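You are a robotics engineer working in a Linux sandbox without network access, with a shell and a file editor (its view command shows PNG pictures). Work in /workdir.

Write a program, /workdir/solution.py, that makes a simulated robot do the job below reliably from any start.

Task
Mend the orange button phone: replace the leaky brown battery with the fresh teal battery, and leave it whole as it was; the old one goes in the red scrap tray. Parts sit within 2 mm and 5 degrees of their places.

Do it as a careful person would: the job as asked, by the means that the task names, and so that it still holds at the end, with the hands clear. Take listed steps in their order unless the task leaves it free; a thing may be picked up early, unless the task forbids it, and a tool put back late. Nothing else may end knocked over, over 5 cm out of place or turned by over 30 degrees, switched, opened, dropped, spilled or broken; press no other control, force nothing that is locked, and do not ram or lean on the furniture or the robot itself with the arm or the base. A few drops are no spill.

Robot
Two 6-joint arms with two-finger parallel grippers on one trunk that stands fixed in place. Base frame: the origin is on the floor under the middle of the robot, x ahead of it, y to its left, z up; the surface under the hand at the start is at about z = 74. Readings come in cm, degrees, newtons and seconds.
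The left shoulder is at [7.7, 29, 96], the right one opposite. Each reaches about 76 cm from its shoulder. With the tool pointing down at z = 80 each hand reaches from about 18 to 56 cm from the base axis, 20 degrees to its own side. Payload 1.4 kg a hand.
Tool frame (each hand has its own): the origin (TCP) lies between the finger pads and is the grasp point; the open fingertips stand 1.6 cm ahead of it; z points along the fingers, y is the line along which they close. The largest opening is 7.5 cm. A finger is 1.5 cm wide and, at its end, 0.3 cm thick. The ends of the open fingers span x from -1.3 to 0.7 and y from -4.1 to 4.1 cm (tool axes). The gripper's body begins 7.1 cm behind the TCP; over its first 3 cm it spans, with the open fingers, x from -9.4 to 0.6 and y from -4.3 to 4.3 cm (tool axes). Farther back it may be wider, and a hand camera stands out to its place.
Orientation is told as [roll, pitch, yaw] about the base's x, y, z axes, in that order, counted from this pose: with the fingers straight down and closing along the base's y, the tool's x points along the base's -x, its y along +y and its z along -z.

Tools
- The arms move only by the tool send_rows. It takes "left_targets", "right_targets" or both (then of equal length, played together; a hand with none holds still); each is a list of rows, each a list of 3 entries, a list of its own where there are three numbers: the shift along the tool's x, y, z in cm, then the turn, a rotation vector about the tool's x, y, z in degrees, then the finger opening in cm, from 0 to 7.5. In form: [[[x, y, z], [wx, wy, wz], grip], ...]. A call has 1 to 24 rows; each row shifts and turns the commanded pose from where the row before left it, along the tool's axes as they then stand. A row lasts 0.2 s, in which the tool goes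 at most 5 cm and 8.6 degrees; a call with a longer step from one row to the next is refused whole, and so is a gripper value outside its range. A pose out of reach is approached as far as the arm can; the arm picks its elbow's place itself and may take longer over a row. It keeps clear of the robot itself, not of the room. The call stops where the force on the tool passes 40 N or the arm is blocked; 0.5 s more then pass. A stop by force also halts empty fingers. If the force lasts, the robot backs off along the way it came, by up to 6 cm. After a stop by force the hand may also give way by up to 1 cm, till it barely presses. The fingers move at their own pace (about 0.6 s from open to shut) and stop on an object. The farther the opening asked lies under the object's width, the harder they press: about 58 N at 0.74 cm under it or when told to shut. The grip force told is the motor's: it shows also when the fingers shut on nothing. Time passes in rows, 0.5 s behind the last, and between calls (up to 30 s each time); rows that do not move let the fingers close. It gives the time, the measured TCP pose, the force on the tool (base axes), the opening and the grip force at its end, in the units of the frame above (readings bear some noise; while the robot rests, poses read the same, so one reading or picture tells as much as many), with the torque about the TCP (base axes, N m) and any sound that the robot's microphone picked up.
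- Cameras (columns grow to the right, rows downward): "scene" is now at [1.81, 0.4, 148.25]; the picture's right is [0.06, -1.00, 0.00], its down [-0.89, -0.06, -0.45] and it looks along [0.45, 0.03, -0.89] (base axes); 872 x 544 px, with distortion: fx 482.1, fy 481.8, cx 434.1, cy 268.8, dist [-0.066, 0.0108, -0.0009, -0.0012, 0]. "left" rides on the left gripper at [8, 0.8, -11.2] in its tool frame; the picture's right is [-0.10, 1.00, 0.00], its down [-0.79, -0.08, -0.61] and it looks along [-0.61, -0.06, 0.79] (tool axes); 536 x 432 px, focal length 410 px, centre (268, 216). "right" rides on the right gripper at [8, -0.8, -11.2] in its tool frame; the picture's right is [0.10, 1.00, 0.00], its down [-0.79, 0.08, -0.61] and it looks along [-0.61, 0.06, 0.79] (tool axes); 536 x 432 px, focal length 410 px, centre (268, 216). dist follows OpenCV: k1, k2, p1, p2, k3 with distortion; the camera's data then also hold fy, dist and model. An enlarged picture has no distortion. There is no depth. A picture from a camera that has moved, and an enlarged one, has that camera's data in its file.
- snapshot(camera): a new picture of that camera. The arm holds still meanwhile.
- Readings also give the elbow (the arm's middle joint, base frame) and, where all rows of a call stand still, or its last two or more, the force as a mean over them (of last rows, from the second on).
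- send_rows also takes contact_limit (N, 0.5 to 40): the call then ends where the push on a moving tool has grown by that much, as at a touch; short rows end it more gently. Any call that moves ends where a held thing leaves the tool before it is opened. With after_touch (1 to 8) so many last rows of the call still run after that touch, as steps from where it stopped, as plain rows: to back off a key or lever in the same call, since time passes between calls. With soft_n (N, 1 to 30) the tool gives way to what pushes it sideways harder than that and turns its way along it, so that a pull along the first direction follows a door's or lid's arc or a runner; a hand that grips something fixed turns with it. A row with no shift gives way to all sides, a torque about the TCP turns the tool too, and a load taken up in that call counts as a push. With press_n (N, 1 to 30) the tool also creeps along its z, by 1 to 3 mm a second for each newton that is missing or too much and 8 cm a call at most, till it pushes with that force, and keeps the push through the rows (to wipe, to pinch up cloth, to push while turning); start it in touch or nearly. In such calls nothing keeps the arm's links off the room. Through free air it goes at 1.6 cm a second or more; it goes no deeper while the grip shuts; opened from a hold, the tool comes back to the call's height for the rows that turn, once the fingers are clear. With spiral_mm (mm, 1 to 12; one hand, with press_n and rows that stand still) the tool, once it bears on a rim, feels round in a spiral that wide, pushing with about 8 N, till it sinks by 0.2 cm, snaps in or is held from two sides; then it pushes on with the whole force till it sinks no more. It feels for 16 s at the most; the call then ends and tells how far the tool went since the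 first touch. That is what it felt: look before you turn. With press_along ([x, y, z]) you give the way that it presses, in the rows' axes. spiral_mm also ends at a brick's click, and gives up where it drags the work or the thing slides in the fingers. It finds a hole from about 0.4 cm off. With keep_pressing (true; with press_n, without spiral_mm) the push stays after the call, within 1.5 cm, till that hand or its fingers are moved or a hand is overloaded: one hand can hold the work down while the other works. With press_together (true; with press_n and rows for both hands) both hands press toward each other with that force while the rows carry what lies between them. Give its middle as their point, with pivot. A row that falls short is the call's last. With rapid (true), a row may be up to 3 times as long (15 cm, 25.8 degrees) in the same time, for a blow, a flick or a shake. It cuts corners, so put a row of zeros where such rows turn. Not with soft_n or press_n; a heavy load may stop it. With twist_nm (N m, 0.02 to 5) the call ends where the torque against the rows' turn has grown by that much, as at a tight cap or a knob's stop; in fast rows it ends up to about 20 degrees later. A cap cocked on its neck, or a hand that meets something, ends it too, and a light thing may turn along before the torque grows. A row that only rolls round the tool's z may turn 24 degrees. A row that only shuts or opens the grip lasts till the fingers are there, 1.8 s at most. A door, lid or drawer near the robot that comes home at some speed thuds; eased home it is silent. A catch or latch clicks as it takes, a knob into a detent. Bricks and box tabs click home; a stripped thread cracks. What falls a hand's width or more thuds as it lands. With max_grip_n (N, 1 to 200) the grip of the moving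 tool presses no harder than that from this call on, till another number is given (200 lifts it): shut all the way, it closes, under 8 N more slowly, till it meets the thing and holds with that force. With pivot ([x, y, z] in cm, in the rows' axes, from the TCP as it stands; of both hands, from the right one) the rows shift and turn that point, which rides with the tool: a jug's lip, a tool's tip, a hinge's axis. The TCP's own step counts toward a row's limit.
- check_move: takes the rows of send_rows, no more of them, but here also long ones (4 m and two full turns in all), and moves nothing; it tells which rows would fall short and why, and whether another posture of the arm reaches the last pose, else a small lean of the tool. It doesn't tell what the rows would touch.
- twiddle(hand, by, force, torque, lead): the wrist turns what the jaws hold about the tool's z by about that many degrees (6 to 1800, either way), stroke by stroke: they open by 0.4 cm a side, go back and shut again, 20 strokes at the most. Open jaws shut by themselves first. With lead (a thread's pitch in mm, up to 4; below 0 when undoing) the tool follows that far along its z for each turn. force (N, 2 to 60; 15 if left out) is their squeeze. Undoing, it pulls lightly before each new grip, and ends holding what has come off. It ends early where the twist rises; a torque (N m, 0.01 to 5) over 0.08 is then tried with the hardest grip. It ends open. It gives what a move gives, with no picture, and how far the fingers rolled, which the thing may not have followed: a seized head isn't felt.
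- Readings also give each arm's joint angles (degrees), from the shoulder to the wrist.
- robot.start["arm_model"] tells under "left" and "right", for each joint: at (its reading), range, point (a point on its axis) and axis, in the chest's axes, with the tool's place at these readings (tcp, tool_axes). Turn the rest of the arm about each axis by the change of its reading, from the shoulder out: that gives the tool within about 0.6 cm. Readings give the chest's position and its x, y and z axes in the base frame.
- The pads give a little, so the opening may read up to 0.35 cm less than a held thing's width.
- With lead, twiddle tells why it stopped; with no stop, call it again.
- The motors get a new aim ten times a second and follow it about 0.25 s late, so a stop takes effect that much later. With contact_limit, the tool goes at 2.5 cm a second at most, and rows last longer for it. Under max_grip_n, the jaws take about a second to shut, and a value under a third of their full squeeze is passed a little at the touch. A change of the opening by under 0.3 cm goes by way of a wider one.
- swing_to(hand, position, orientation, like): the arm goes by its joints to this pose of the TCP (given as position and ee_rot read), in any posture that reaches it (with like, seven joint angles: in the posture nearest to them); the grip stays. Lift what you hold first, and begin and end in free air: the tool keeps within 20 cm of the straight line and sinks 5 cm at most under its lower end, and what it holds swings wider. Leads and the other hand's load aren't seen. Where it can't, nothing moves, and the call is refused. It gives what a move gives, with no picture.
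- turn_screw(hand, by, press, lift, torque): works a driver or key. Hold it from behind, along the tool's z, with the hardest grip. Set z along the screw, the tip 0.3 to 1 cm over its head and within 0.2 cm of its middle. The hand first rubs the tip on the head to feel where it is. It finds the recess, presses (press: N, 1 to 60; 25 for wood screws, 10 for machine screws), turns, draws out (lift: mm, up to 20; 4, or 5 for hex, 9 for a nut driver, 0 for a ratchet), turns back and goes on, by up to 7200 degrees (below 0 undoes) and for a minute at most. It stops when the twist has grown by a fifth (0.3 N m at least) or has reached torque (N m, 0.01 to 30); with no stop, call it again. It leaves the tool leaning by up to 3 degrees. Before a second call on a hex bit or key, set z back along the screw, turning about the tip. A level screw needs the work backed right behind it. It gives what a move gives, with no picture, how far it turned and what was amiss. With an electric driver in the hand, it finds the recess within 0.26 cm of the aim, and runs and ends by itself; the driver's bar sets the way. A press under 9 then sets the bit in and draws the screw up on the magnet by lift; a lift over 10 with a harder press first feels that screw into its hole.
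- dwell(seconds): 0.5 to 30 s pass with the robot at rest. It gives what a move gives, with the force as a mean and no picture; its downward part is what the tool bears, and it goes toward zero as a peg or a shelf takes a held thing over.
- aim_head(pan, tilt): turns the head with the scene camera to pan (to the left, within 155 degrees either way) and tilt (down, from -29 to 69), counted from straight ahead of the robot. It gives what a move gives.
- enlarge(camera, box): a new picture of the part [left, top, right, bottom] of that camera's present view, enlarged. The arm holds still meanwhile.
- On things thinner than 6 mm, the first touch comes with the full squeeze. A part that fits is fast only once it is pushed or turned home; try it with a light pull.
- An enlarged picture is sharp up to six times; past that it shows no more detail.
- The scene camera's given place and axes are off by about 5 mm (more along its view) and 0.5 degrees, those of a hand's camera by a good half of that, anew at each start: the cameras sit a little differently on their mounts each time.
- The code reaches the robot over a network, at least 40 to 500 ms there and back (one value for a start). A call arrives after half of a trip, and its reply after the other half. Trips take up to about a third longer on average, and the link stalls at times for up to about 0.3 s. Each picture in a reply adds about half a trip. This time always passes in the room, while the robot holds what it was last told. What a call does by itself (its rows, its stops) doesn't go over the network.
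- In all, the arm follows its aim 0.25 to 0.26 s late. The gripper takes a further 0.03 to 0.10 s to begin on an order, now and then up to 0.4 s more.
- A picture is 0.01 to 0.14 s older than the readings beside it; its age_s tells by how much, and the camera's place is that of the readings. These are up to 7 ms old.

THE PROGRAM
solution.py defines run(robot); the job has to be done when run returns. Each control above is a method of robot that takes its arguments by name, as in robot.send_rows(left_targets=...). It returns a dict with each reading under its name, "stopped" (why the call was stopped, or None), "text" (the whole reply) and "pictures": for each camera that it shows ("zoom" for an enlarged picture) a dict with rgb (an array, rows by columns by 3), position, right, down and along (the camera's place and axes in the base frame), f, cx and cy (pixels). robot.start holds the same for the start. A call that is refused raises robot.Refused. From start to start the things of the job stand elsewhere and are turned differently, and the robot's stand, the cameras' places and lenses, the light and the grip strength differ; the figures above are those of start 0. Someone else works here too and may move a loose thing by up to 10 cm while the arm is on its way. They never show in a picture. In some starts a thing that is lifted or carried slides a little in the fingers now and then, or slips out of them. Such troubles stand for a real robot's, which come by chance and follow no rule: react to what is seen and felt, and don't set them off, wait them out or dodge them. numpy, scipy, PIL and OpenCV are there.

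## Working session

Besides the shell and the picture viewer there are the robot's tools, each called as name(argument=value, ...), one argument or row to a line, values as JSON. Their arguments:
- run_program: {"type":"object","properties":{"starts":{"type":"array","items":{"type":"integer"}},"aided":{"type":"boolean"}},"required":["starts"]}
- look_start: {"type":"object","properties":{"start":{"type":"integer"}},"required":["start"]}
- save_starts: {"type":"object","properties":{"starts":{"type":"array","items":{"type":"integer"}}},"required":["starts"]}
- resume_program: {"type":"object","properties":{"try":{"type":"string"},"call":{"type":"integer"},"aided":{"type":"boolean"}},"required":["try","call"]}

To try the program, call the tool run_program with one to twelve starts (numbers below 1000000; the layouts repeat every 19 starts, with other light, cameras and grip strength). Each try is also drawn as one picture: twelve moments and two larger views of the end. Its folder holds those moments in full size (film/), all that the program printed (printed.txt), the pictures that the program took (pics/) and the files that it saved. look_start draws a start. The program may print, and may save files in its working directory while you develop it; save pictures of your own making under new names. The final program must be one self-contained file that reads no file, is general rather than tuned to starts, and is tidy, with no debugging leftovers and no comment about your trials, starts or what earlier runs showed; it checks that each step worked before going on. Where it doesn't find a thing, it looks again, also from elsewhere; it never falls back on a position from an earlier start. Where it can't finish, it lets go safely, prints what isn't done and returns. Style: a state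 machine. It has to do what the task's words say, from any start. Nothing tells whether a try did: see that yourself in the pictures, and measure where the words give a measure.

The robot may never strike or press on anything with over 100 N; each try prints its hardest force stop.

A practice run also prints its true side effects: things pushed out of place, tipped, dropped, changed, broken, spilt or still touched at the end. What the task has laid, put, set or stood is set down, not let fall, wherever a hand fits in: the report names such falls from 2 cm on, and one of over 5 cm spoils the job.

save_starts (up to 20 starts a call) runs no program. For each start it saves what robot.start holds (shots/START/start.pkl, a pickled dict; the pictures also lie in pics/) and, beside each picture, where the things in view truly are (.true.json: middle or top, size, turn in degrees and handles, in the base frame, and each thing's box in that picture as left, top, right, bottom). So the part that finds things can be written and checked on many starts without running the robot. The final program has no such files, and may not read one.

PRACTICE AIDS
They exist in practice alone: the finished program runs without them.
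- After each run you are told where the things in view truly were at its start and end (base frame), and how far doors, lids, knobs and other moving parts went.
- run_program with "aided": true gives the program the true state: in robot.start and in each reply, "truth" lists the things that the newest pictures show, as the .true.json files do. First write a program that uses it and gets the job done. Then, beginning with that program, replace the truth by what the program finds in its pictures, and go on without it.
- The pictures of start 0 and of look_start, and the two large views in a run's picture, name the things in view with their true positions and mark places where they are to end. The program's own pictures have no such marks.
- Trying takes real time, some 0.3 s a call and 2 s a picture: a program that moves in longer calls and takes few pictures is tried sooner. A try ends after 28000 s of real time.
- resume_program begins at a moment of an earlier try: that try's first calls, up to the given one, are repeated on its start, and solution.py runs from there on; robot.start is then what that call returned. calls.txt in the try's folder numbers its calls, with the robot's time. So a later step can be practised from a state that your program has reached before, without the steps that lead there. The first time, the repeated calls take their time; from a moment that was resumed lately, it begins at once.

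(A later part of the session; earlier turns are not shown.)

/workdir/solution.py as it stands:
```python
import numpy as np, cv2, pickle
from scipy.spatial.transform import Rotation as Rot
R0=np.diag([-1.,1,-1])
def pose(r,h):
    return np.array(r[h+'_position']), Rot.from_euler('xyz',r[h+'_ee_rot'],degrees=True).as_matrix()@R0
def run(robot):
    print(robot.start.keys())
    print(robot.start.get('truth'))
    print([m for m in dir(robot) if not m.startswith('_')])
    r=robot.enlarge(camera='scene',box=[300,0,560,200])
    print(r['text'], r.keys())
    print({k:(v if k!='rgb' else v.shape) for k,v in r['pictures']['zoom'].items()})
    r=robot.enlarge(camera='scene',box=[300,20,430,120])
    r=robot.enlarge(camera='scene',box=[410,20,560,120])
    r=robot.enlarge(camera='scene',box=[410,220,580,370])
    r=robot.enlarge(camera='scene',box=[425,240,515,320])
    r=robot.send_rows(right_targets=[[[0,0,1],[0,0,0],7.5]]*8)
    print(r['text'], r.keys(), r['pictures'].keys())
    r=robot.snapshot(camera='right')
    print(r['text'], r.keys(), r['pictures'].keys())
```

View /workdir/runs/002_start5/film.png

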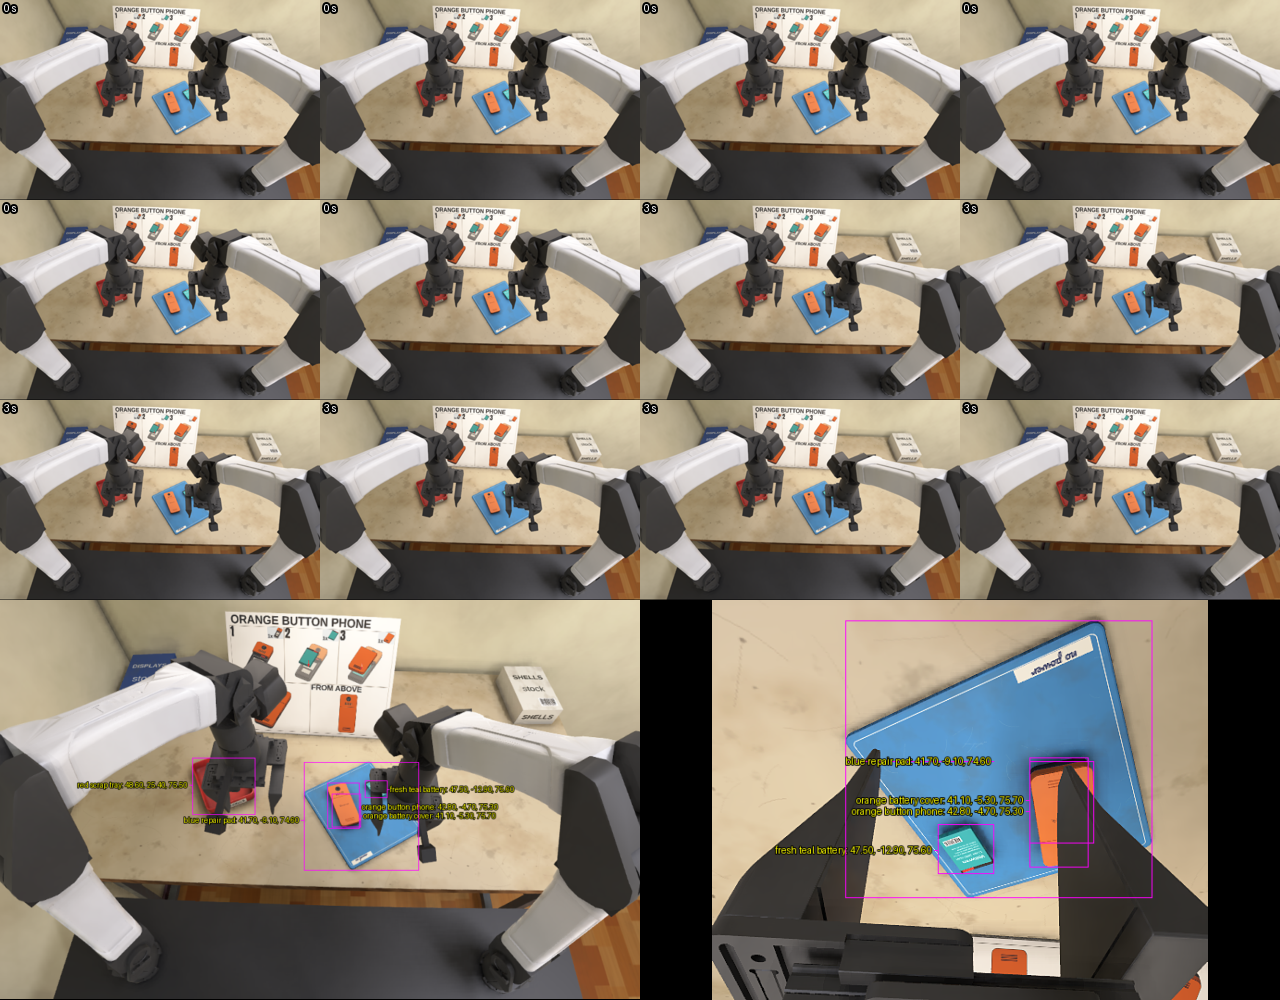

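View /workdir/runs/002_start5/pics/003_zoom.png

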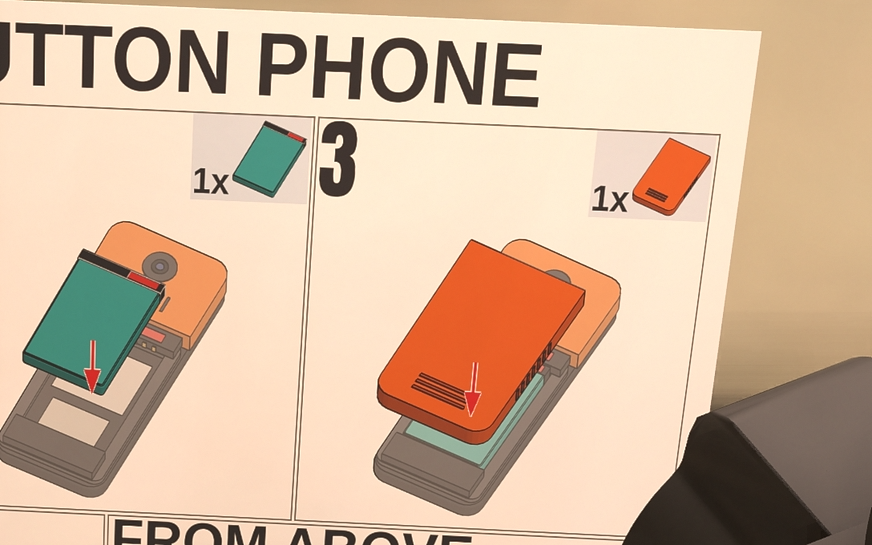

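View /workdir/runs/002_start5/pics/005_zoom.png

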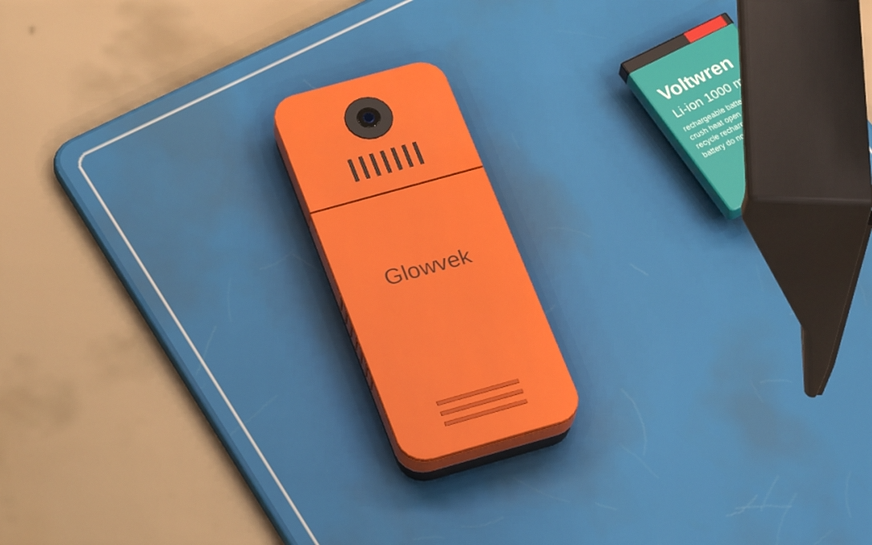

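```bash
cd /workdir; mkdir -p dev; cat > dev/lib0.py <<'EOF'
import numpy as np, cv2, pickle
from scipy.spatial.transform import Rotation as Rot
np.set_printoptions(precision=2, suppress=True, linewidth=160)
R0=np.diag([-1.,1,-1])
def eul(a): return Rot.from_euler('xyz',a,degrees=True).as_matrix()
def rv(a): return Rot.from_rotvec(a,degrees=True).as_matrix()
def Rz(a): return rv([0,0,a])
class Bot:
    def __init__(s,robot):
        s.robot=robot; s.r=robot.start; s.log=[]
        s.grip={h:float(np.clip(s.r[h+'_width'],0,7.5)) for h in('left','right')}
        s.truth={t['name']:t for t in robot.start.get('truth',[])}
    def pose(s,h):
        return np.array(s.r[h+'_position']), eul(s.r[h+'_ee_rot'])@R0
    def upd(s,r):
        for t in r.get('truth',[]): s.truth[t['name']]=t
    def rows(s,h,rows,**k):
        r=s.robot.send_rows(**{h+'_targets':rows},**k); s.r=r; s.upd(r)
        s.grip[h]=rows[-1][2]
        return r
    def show(s,h,tag=''):
        r=s.r
        extra=[l for l in r['text'].split('\n') if not l.startswith(('left_','right_','chest','head','clock','left joints','right joints'))]
        print(tag,h,'t',r['clock'],r[h+'_position'],r[h+'_ee_rot'],'F',r[h+'_ft_force'],'w',r[h+'_width'],r[h+'_finger_force'],r['stopped'],extra)
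    def move(s,h,p,R=None,grip=None,step=2.5,turn=7,still=0,**k):
        p0,Ra=s.pose(h)
        if R is None: R=Ra
        g=s.grip[h] if grip is None else grip
        w=Rot.from_matrix(Ra.T@R).as_rotvec(degrees=True); d=np.array(p)-p0
        n=max(1,int(np.ceil(max(np.linalg.norm(d)/step,np.linalg.norm(w)/turn))))
        rows=[]
        for i in range(n):
            Ri=Ra@rv(w*i/n)
            rows.append([(Ri.T@d/n).tolist(),(w/n).tolist(),g])
        rows+=[[[0,0,0],[0,0,0],g]]*still
        for i in range(0,len(rows),24):
            r=s.rows(h,rows[i:i+24],**k)
            if r['stopped']: break
        return r
    def shift(s,h,d,**k):
        return s.move(h,s.pose(h)[0]+np.array(d),**k)
    def setgrip(s,h,g,n=1,**k):
        return s.rows(h,[[[0,0,0],[0,0,0],g]]*n,**k)
    def snap(s,c):
        r=s.robot.snapshot(camera=c); s.upd(r); return r['pictures'][c]
    def zoom(s,c,box):
        r=s.robot.enlarge(camera=c,box=[float(b) for b in box]); s.upd(r); return r['pictures']['zoom']
    def tr(s,*names):
        for n,t in s.truth.items():
            if any(a in n for a in names) and 'centre' in t: print('    ',n,t['centre'],t['yaw'],t['tilt'],t['foot_top_z'],{k:v for k,v in t.items() if k not in('name','centre','yaw','tilt','foot_top_z','size')})
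def proj(pic,P):
    d=np.array(P)-pic['position']
    return np.array([pic['cx']+pic['f']*(d@pic['right'])/(d@pic['along']),pic['cy']+pic['f']*(d@pic['down'])/(d@pic['along'])])
EOF
cat > dev/e1.py <<'EOF'
def run(robot):
    b=Bot(robot)
    ph=b.truth['orange button phone']; P=np.array(ph['centre']); yaw=ph['yaw']+90
    b.shift('left',[-3,18,0]); b.show('left')
    b.zoom('scene',[300,0,560,200])
    for dy,dz,tilt in[(0,7,0),(70,6,0),(70,6,25)]:
        R=Rz(yaw+dy)@rv([0,tilt,0])@R0
        b.move('right',P+[0,0,dz],R); b.show('right')
        b.move('right',P+[0,0,dz],R); b.show('right')
        pic=b.snap('right'); u=proj(pic,P)
        b.zoom('right',[u[0]-134,max(0,u[1]-108),u[0]+134,max(0,u[1]-108)+216])
    bt=b.truth['fresh teal battery']; P=np.array(bt['centre']); yaw=bt['yaw']+90
    for dy,dz,tilt in[(60,6,25),(0,5,0)]:
        R=Rz(yaw+dy)@rv([0,tilt,0])@R0
        b.move('right',P+[0,0,dz],R); b.show('right')
        b.move('right',P+[0,0,dz],R); b.show('right')
        pic=b.snap('right'); u=proj(pic,P)
        b.zoom('right',[u[0]-100,max(0,u[1]-80),u[0]+100,max(0,u[1]-80)+160])
EOF
cat dev/lib0.py dev/e1.py > solution.py
```

```text
(no output)
```

run_program(
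  starts=[0],
  aided=true,
)

```text
start 0: the program ran to its end; ended at 18 s after 22 calls; force stops 0; side effects: none; picture: runs/003_start0/film.png
truly, at the start (base frame, cm): orange button phone middle [37.4, -5.7, 75.3], turned -124.0 degrees; fresh teal battery middle [38.5, -13.6, 75.6], turned -122.0 degrees; orange battery cover middle [35.9, -4.7, 75.7], turned -124.0 degrees; scrap top [33.9, 23.1, 74.4], turned -90.0 degrees; red scrap tray middle [33.9, 23.1, 75.5], turned -90.0 degrees; blue repair pad middle [39.2, -6.7, 74.6], turned -122.0 degrees; battery leaflet middle [71.4, -16.7, 87.3], turned -77.0 degrees
truly, at the end (base frame, cm): orange button phone middle [37.4, -5.7, 75.3], turned -124.0 degrees; fresh teal battery middle [38.5, -13.6, 75.6], turned -122.0 degrees; orange battery cover middle [35.9, -4.7, 75.7], turned -124.0 degrees; scrap top [33.9, 23.1, 74.4], turned -90.0 degrees; blue repair pad middle [39.2, -6.7, 74.6], turned -122.0 degrees; red scrap tray middle [33.9, 23.1, 75.5], turned -90.0 degrees; battery leaflet middle [71.4, -16.7, 87.3], turned -77.0 degrees
 left t 2.2 [27.6, 31.59, 96.3] [0.1, 0.0, -0.3] F [1.0, -1.0, -1.5] w 7.53 0.2 None []
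 right t 4.7 [37.43, -5.83, 82.53] [-0.1, 0.0, -33.8] F [1.0, 0.0, 0.5] w 7.49 0.0 None []
 right t 5.5 [37.53, -5.55, 82.38] [0.4, -0.3, -34.0] F [-0.3, 0.5, 0.4] w 7.49 0.1 None []
 right t 8.5 [37.23, -5.75, 81.2] [0.1, 0.1, 35.4] F [1.7, 0.8, -0.7] w 7.49 0.1 None []
 right t 9.2 [37.29, -5.83, 81.17] [0.1, 0.2, 36.2] F [-1.0, -0.4, 0.5] w 7.49 0.1 None []
 right t 10.8 [37.38, -5.73, 81.32] [0.0, 18.4, 36.1] F [-2.6, -0.9, -0.5] w 7.49 0.0 None ['right hand out of reach, approached as far as the arm can: row 4 (row 4: joint 4 at its end (1 is at the shoulder); short by 0.2 cm and 6.0 degrees)']
 right t 11.6 [37.46, -5.66, 81.28] [0.0, 18.4, 36.1] F [0.6, 0.9, -0.3] w 7.49 0.0 None ['right hand out of reach, approached as far as the arm can: row 1 (row 1: joint 4 at its end (1 is at the shoulder); short by 0.2 cm and 6.0 degrees)']
 right t 13.4 [38.13, -13.72, 80.94] [0.0, 25.9, 28.0] F [-4.4, -1.4, 0.2] w 7.49 0.1 None []
 right t 14.2 [38.39, -13.63, 81.55] [-0.1, 24.9, 28.1] F [0.4, 0.9, -0.6] w 7.49 0.0 None []
 right t 17.0 [38.72, -13.41, 81.08] [0.1, 0.3, -31.4] F [2.9, 1.7, -0.6] w 7.49 0.1 None []
 right t 17.8 [38.48, -13.69, 80.46] [-0.3, 0.1, -32.2] F [1.5, 0.4, -0.3] w 7.49 0.0 None []
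```

```bash
cd /workdir; ls runs/003_start0/pics/*.png; cat > dev/mont.py <<'EOF'
import sys,cv2,numpy as np
out=sys.argv[1]; cols=int(sys.argv[2]); w=int(sys.argv[3]); fs=sys.argv[4:]
ims=[]
for f in fs:
    im=cv2.imread(f); s=w/im.shape[1]
    im=cv2.resize(im,None,fx=s,fy=s,interpolation=cv2.INTER_AREA if s<1 else cv2.INTER_CUBIC)
    cv2.putText(im,'/'.join(f.split('/')[-3:]).replace('/pics','').replace('.png',''),(4,14),0,0.45,(0,255,255),1)
    ims.append(im)
h=max(i.shape[0] for i in ims)
ims=[cv2.copyMakeBorder(i,0,h-i.shape[0],0,w-i.shape[1],0) for i in ims]
while len(ims)%cols: ims.append(ims[0]*0)
cv2.imwrite(out,np.vstack([np.hstack(ims[i:i+cols]) for i in range(0,len(ims),cols)]))
EOF
cd runs/003_start0/pics; python3 ../../../dev/mont.py ../../../v/m.jpg 3 536 $(ls *.png | grep -v '^000' | tail -n +2)
```

```text
runs/003_start0/pics/000_left.png
runs/003_start0/pics/000_right.png
runs/003_start0/pics/000_scene.png
runs/003_start0/pics/002_zoom.png
runs/003_start0/pics/006_right.png
runs/003_start0/pics/007_zoom.png
runs/003_start0/pics/010_right.png
runs/003_start0/pics/011_zoom.png
runs/003_start0/pics/015_right.png
runs/003_start0/pics/016_zoom.png
runs/003_start0/pics/019_right.png
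runs/003_start0/pics/020_zoom.png
runs/003_start0/pics/024_right.png
runs/003_start0/pics/025_zoom.png
```

View /workdir/v/m.jpg

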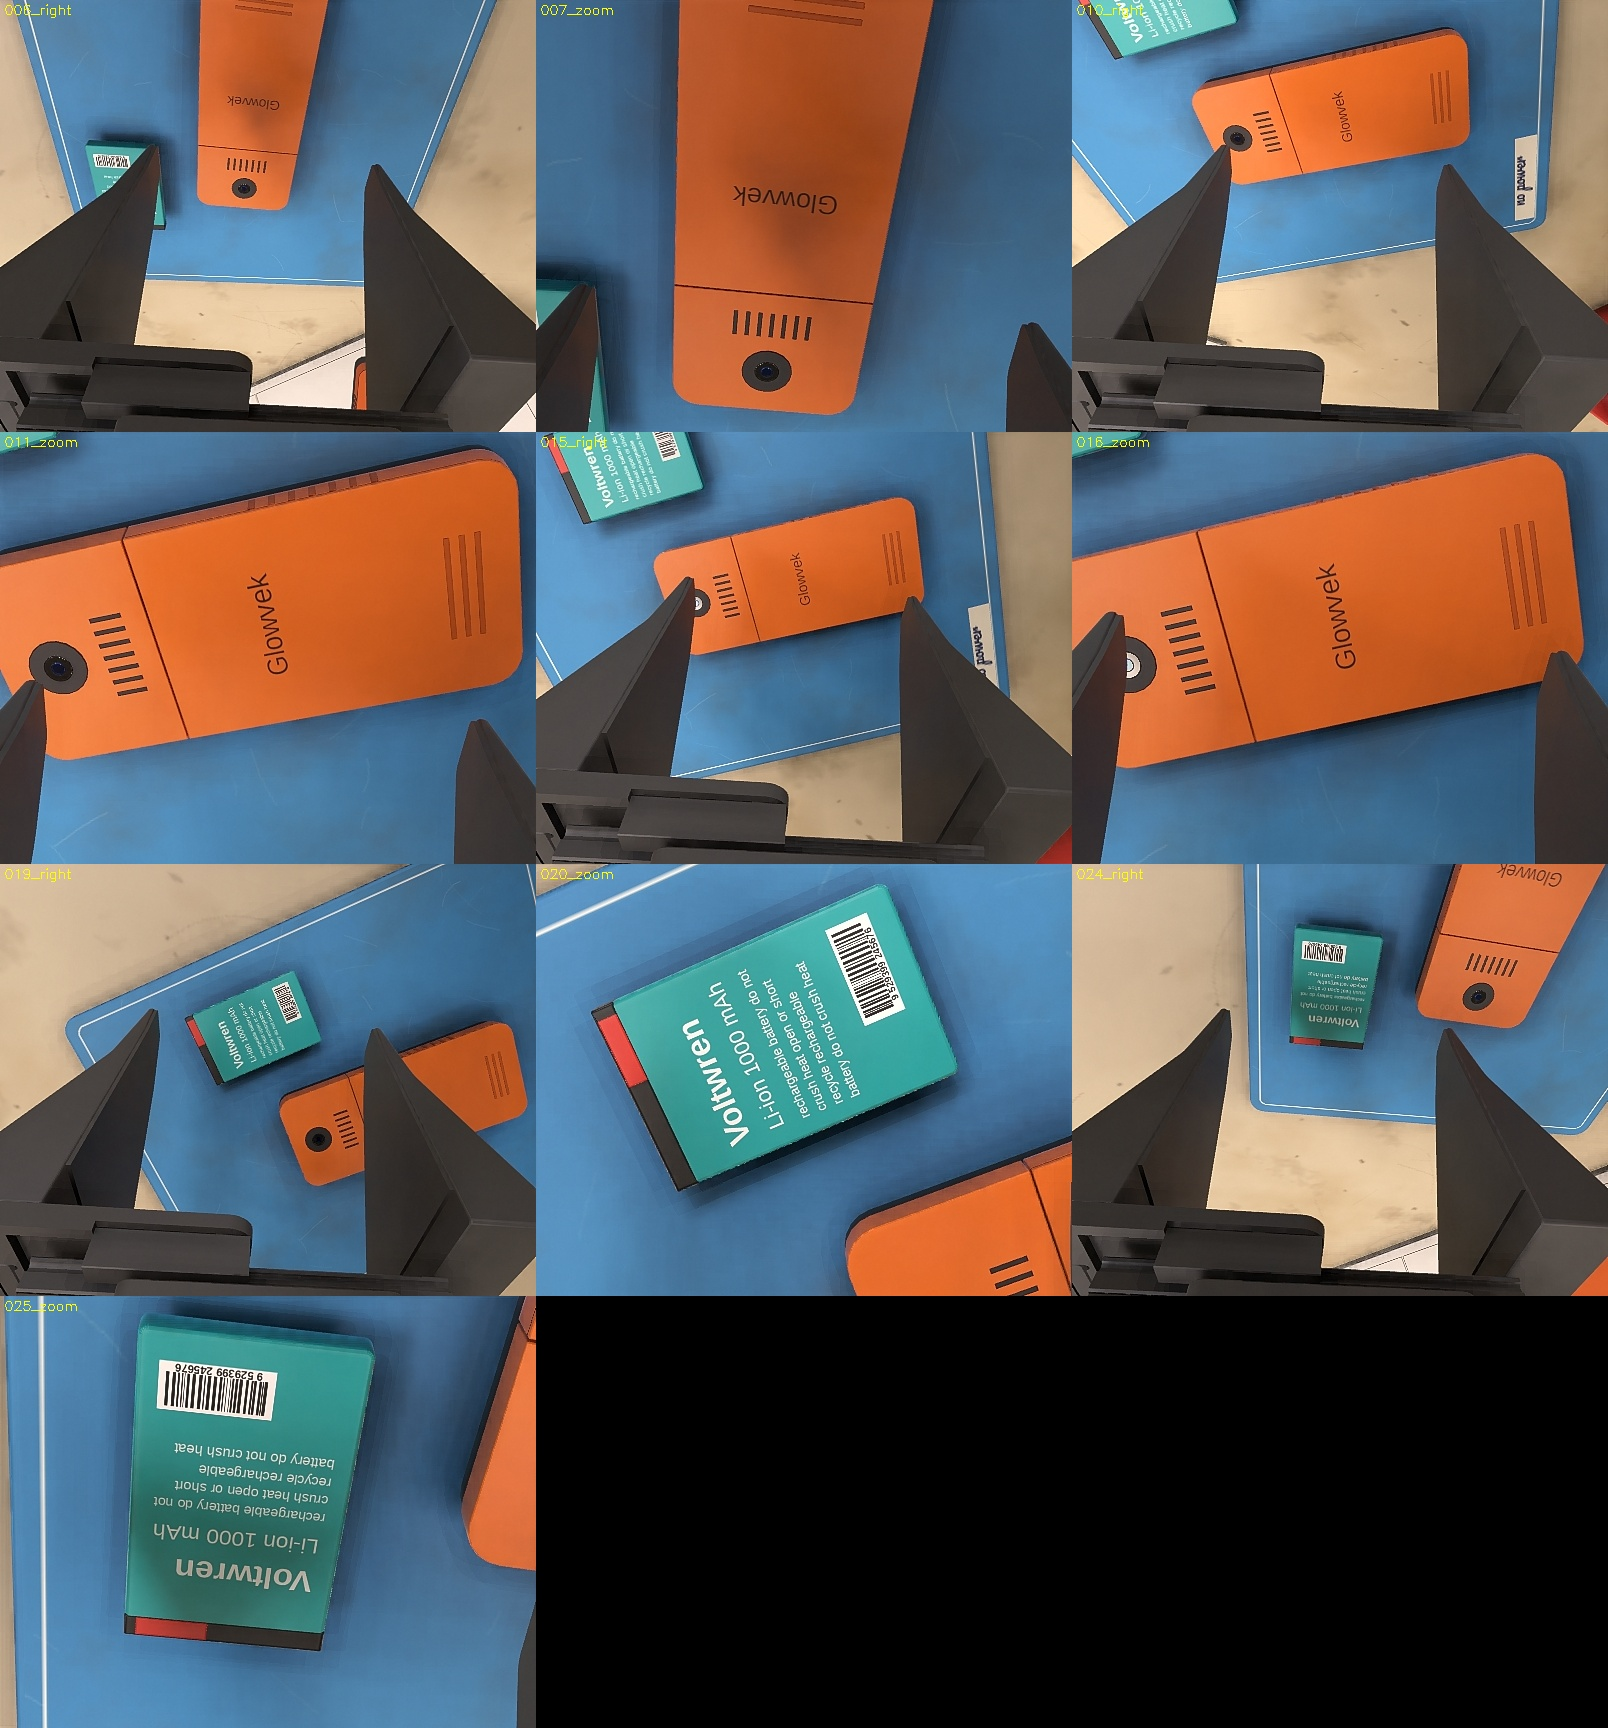

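```bash
cd /workdir; python3 -c "
import json,pickle
for i in range(19):
    s=pickle.load(open(f'shots/{i}/start.pkl','rb'))
    print(i,[(c,p['rgb'].shape[:2],p['f'],p['cx'],p['cy'],'dist' in p) for c,p in s['pictures'].items()])
"
cat > dev/e2.py <<'EOF'
def run(robot):
    b=Bot(robot)
    ph=b.truth['orange button phone']; P=np.array(ph['centre']); yaw=ph['yaw']+90
    b.shift('left',[-3,18,0]); b.show('left')
    pics=[]
    R=Rz(yaw)@R0
    b.move('right',P+[-4,4,7],R); b.show('right')
    for g in (7.5,5,3,1,0):
        b.setgrip('right',g,3); b.show('right')
        pics.append((b.r,b.snap('right')))
        if g in (3,0): pics.append((b.r,b.zoom('right',[200,110,334,218])))
    b.setgrip('right',7.5,3)
    for dy,dz,tilt,off in[(0,6,30,-1),(0,4,0,-1.5),(90,4,-15,0),(-60,4,-15,0)]:
        R=Rz(yaw+dy)@rv([0,tilt,0])@R0
        Q=P+[0,0,dz]+Rz(yaw+dy)@[off-(dz*0.7 if tilt<=0 else 0),0,0]
        b.move('right',Q,R); b.show('right')
        b.move('right',Q,R); b.show('right')
        pic=b.snap('right'); u=proj(pic,P); pics.append((b.r,pic))
        pics.append((b.r,b.zoom('right',[u[0]-134,max(0,u[1]-108),u[0]+134,max(0,u[1]-108)+216])))
    pickle.dump(pics,open('pics.pkl','wb'))
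EOF
cat dev/lib0.py dev/e2.py > solution.py
```

```text
0 [('scene', (544, 872), 482.1, 434.1, 268.8, True), ('right', (432, 536), 409.8, 268.0, 216.0, False), ('left', (432, 536), 409.8, 268.0, 216.0, False)]
1 [('scene', (544, 872), 380.8, 434.1, 268.8, True), ('right', (432, 536), 409.8, 268.0, 216.0, False), ('left', (432, 536), 409.8, 268.0, 216.0, False)]
2 [('scene', (544, 872), 374.6, 434.1, 268.8, True), ('right', (432, 536), 409.8, 268.0, 216.0, False), ('left', (432, 536), 409.8, 268.0, 216.0, False)]
3 [('scene', (544, 872), 457.0, 434.1, 268.8, True), ('right', (432, 536), 409.8, 268.0, 216.0, False), ('left', (432, 536), 409.8, 268.0, 216.0, False)]
4 [('scene', (544, 872), 374.6, 434.1, 268.8, True), ('right', (432, 536), 409.8, 268.0, 216.0, False), ('left', (432, 536), 409.8, 268.0, 216.0, False)]
5 [('scene', (544, 872), 477.1, 434.1, 268.8, True), ('right', (432, 536), 409.8, 268.0, 216.0, False), ('left', (432, 536), 409.8, 268.0, 216.0, False)]
6 [('scene', (544, 872), 434.1, 434.1, 268.8, True), ('right', (432, 536), 409.8, 268.0, 216.0, False), ('left', (432, 536), 409.8, 268.0, 216.0, False)]
7 [('scene', (544, 872), 374.5, 434.1, 268.8, True), ('right', (432, 536), 409.8, 268.0, 216.0, False), ('left', (432, 536), 409.8, 268.0, 216.0, False)]
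8 [('scene', (544, 872), 428.6, 434.1, 268.8, True), ('right', (432, 536), 409.8, 268.0, 216.0, False), ('left', (432, 536), 409.8, 268.0, 216.0, False)]
9 [('scene', (544, 872), 406.5, 434.1, 268.8, True), ('right', (432, 536), 409.8, 268.0, 216.0, False), ('left', (432, 536), 409.8, 268.0, 216.0, False)]
10 [('scene', (544, 872), 460.9, 434.1, 268.8, True), ('right', (432, 536), 409.8, 268.0, 216.0, False), ('left', (432, 536), 409.8, 268.0, 216.0, False)]
11 [('scene', (544, 872), 488.5, 434.1, 268.8, True), ('right', (432, 536), 409.8, 268.0, 216.0, False), ('left', (432, 536), 409.8, 268.0, 216.0, False)]
12 [('scene', (544, 872), 465.0, 434.1, 268.8, True), ('right', (432, 536), 409.8, 268.0, 216.0, False), ('left', (432, 536), 409.8, 268.0, 216.0, False)]
13 [('scene', (544, 872), 432.5, 434.1, 268.8, True), ('right', (432, 536), 409.8, 268.0, 216.0, False), ('left', (432, 536), 409.8, 268.0, 216.0, False)]
14 [('scene', (544, 872), 443.1, 434.1, 268.8, True), ('right', (432, 536), 409.8, 268.0, 216.0, False), ('left', (432, 536), 409.8, 268.0, 216.0, False)]
15 [('scene', (544, 872), 393.6, 434.1, 268.8, True), ('right', (432, 536), 409.8, 268.0, 216.0, False), ('left', (432, 536), 409.8, 268.0, 216.0, False)]
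16 [('scene', (544, 872), 469.5, 434.1, 268.8, True), ('right', (432, 536), 409.8, 268.0, 216.0, False), ('left', (432, 536), 409.8, 268.0, 216.0, False)]
17 [('scene', (544, 872), 442.7, 434.1, 268.8, True), ('right', (432, 536), 409.8, 268.0, 216.0, False), ('left', (432, 536), 409.8, 268.0, 216.0, False)]
18 [('scene', (544, 872), 444.1, 434.1, 268.8, True), ('right', (432, 536), 409.8, 268.0, 216.0, False), ('left', (432, 536), 409.8, 268.0, 216.0, False)]
```

run_program(
  starts=[0],
  aided=true,
)

```text
start 0: the program ran to its end; ended at 29 s after 31 calls; force stops 0; side effects: none; picture: runs/004_start0/film.png
truly, at the start (base frame, cm): orange button phone middle [37.4, -5.7, 75.3], turned -124.0 degrees; fresh teal battery middle [38.5, -13.6, 75.6], turned -122.0 degrees; orange battery cover middle [35.9, -4.7, 75.7], turned -124.0 degrees; scrap top [33.9, 23.1, 74.4], turned -90.0 degrees; red scrap tray middle [33.9, 23.1, 75.5], turned -90.0 degrees; blue repair pad middle [39.2, -6.7, 74.6], turned -122.0 degrees; battery leaflet middle [71.4, -16.7, 87.3], turned -77.0 degrees
truly, at the end (base frame, cm): orange button phone middle [37.4, -5.7, 75.3], turned -124.0 degrees; fresh teal battery middle [38.5, -13.6, 75.6], turned -122.0 degrees; orange battery cover middle [35.9, -4.7, 75.7], turned -124.0 degrees; scrap top [33.9, 23.1, 74.4], turned -90.0 degrees; blue repair pad middle [39.2, -6.7, 74.6], turned -122.0 degrees; red scrap tray middle [33.9, 23.1, 75.5], turned -90.0 degrees; battery leaflet middle [71.4, -16.7, 87.3], turned -77.0 degrees
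 left t 2.2 [27.6, 31.59, 96.3] [0.1, 0.0, -0.3] F [1.0, -1.0, -1.5] w 7.53 0.2 None []
 right t 4.8 [33.22, -1.99, 82.44] [-0.3, 0.1, -34.0] F [-2.4, -2.4, -0.1] w 7.49 0.0 None []
 right t 6.0 [33.22, -1.99, 82.45] [-0.3, 0.1, -34.0] F [-1.6, -1.1, 0.2] w 7.49 0.1 None []
 right t 7.4 [33.27, -1.89, 82.43] [-0.1, -0.1, -33.9] F [0.1, -0.7, -0.7] w 5.02 0.1 None []
 right t 8.9 [33.28, -1.89, 82.43] [-0.1, -0.1, -33.9] F [-0.1, -0.5, 0.5] w 3.0 0.1 None []
 right t 10.5 [33.28, -1.89, 82.43] [-0.1, -0.1, -33.9] F [0.4, -0.3, 1.1] w 1.0 0.1 None []
 right t 11.9 [33.28, -1.89, 82.43] [-0.1, -0.1, -33.9] F [-0.8, -0.4, -0.3] w 0.0 44.1 None []
 right t 15.3 [36.62, -5.03, 81.43] [0.0, 29.5, -34.3] F [-2.6, -0.5, -0.4] w 7.5 0.1 None []
 right t 16.0 [36.67, -5.04, 81.4] [0.5, 30.1, -33.5] F [0.7, -0.4, 0.2] w 7.5 0.1 None []
 right t 17.8 [33.93, -3.3, 78.8] [-0.4, 0.9, -34.2] F [2.0, 1.6, -0.2] w 7.5 0.1 None []
 right t 18.6 [33.82, -3.26, 79.31] [0.0, -0.2, -33.9] F [3.7, 1.0, -1.1] w 7.5 0.0 None []
 right t 22.0 [35.59, -8.0, 79.26] [-0.1, -14.5, 55.8] F [1.4, 2.0, 0.0] w 7.5 0.1 None []
 right t 22.8 [35.77, -8.15, 79.3] [-0.2, -14.6, 56.3] F [-0.7, 0.0, -0.2] w 7.5 0.0 None []
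 right t 27.5 [37.79, -3.67, 79.77] [0.8, -14.4, -77.4] F [-1.6, -1.7, 0.9] w 7.5 0.0 None ['right hand out of reach, approached as far as the arm can: row 20 (row 20: joint 6 at its end (1 is at the shoulder); short by 0.2 cm and 3.0 degrees)']
 right t 28.5 [37.66, -3.56, 79.7] [0.5, -14.0, -77.4] F [-2.5, -3.1, 0.4] w 7.5 0.0 None ['right hand out of reach, approached as far as the arm can: row 1 (row 1: joint 6 at its end (1 is at the shoulder); short by 0.4 cm and 5.0 degrees)']
```

```bash
cd /workdir/runs/004_start0/pics; ls .. ; ls *.png | tr '\n' ' '; python3 ../../../dev/mont.py ../../../v/m.jpg 4 470 $(ls *.png | grep -v '^000')
```

```text
calls.txt
film
film.png
pics
pics.pkl
printed.txt
solution.py
000_left.png 000_right.png 000_scene.png 005_right.png 007_right.png 009_right.png 010_zoom.png 012_right.png 015_right.png 016_zoom.png 020_right.png 021_zoom.png 025_right.png 026_zoom.png 029_right.png 030_zoom.png 035_right.png 036_zoom.png 
```

View /workdir/v/m.jpg

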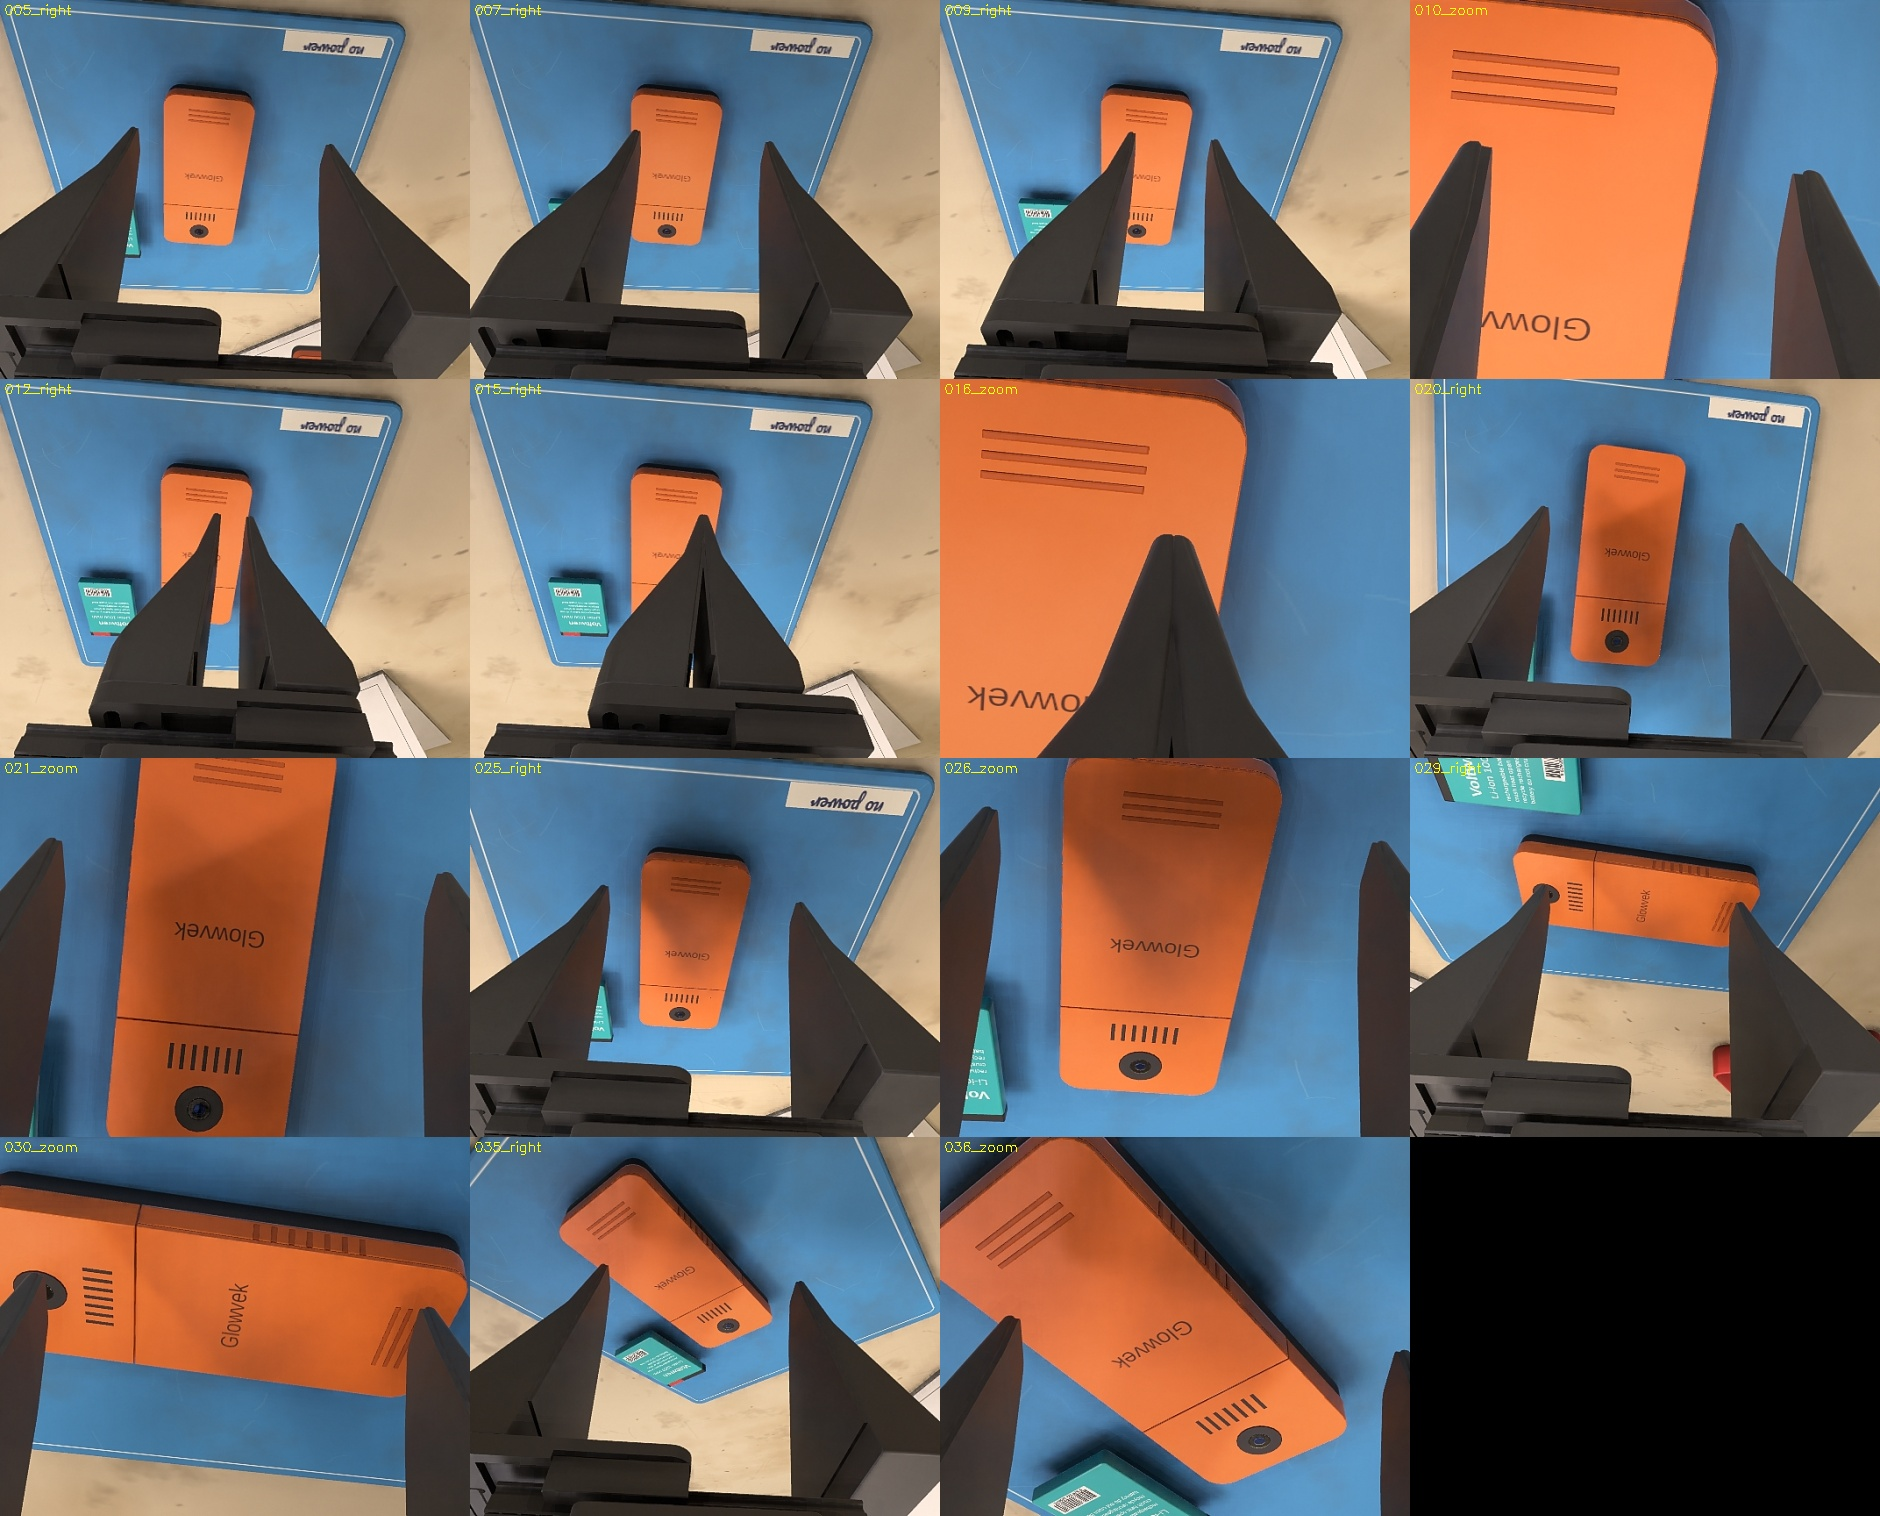

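```bash
cd /workdir; cat > dev/e3.py <<'EOF'
def run(robot):
    b=Bot(robot)
    pics=[]
    b.move('right',[36,-6,86],R0); b.move('right',[36,-6,86],R0); b.show('right')
    for (yaw,pitch,p) in [(-90,-35,[36,5,88]),(-90,-50,[36,4,87.5])]:
        R=Rz(yaw)@rv([0,pitch,0])@R0
        b.move('left',[36,14,92],R); b.move('left',p,R); b.show('left')
        for g in (7.5,0):
            b.setgrip('right',g,3)
            pic=b.snap('left'); pics.append((b.r,pic))
            P,Rr=b.pose('right'); u=proj(pic,P+[0,g/2,0]); print(u)
            u=np.clip(u,[67,54],[536-67,432-54])
            pics.append((b.r,b.zoom('left',[u[0]-67,u[1]-54,u[0]+67,u[1]+54])))
    pickle.dump(pics,open('pics.pkl','wb'))
EOF
cat dev/lib0.py dev/e3.py > solution.py
```

```text
(no output)
```

run_program(
  starts=[0],
  aided=true,
)

```text
start 0: the program ran to its end; ended at 18 s after 18 calls; force stops 0; side effects: none; picture: runs/005_start0/film.png
truly, at the start (base frame, cm): orange button phone middle [37.4, -5.7, 75.3], turned -124.0 degrees; fresh teal battery middle [38.5, -13.6, 75.6], turned -122.0 degrees; orange battery cover middle [35.9, -4.7, 75.7], turned -124.0 degrees; scrap top [33.9, 23.1, 74.4], turned -90.0 degrees; red scrap tray middle [33.9, 23.1, 75.5], turned -90.0 degrees; blue repair pad middle [39.2, -6.7, 74.6], turned -122.0 degrees; battery leaflet middle [71.4, -16.7, 87.3], turned -77.0 degrees
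truly, at the end (base frame, cm): orange button phone middle [37.4, -5.7, 75.3], turned -124.0 degrees; fresh teal battery middle [38.5, -13.6, 75.6], turned -122.0 degrees; orange battery cover middle [35.9, -4.7, 75.7], turned -124.0 degrees; scrap top [33.9, 23.1, 74.4], turned -90.0 degrees; blue repair pad middle [39.2, -6.7, 74.6], turned -122.0 degrees; red scrap tray middle [33.9, 23.1, 75.5], turned -90.0 degrees; battery leaflet middle [71.4, -16.7, 87.3], turned -77.0 degrees
 right t 3.0 [35.94, -5.81, 86.04] [-0.2, -0.2, 0.0] F [-0.8, -0.2, 0.7] w 7.49 0.1 None []
 left t 7.8 [35.55, 5.23, 87.9] [-0.5, -35.3, -90.0] F [-2.0, 1.5, -0.3] w 7.53 0.0 None []
[287.87 211.64]
[290.94 229.38]
 left t 14.1 [35.83, 4.06, 87.68] [0.6, -50.4, -90.8] F [-1.1, 1.1, 0.7] w 7.53 0.1 None []
[279.95 174.77]
[282.91 183.33]
```

```bash
cd /workdir/runs/005_start0/pics;  python3 ../../../dev/mont.py ../../../v/m.jpg 4 470 $(ls *.png | grep -v '^000')
```

```text
(no output)
```

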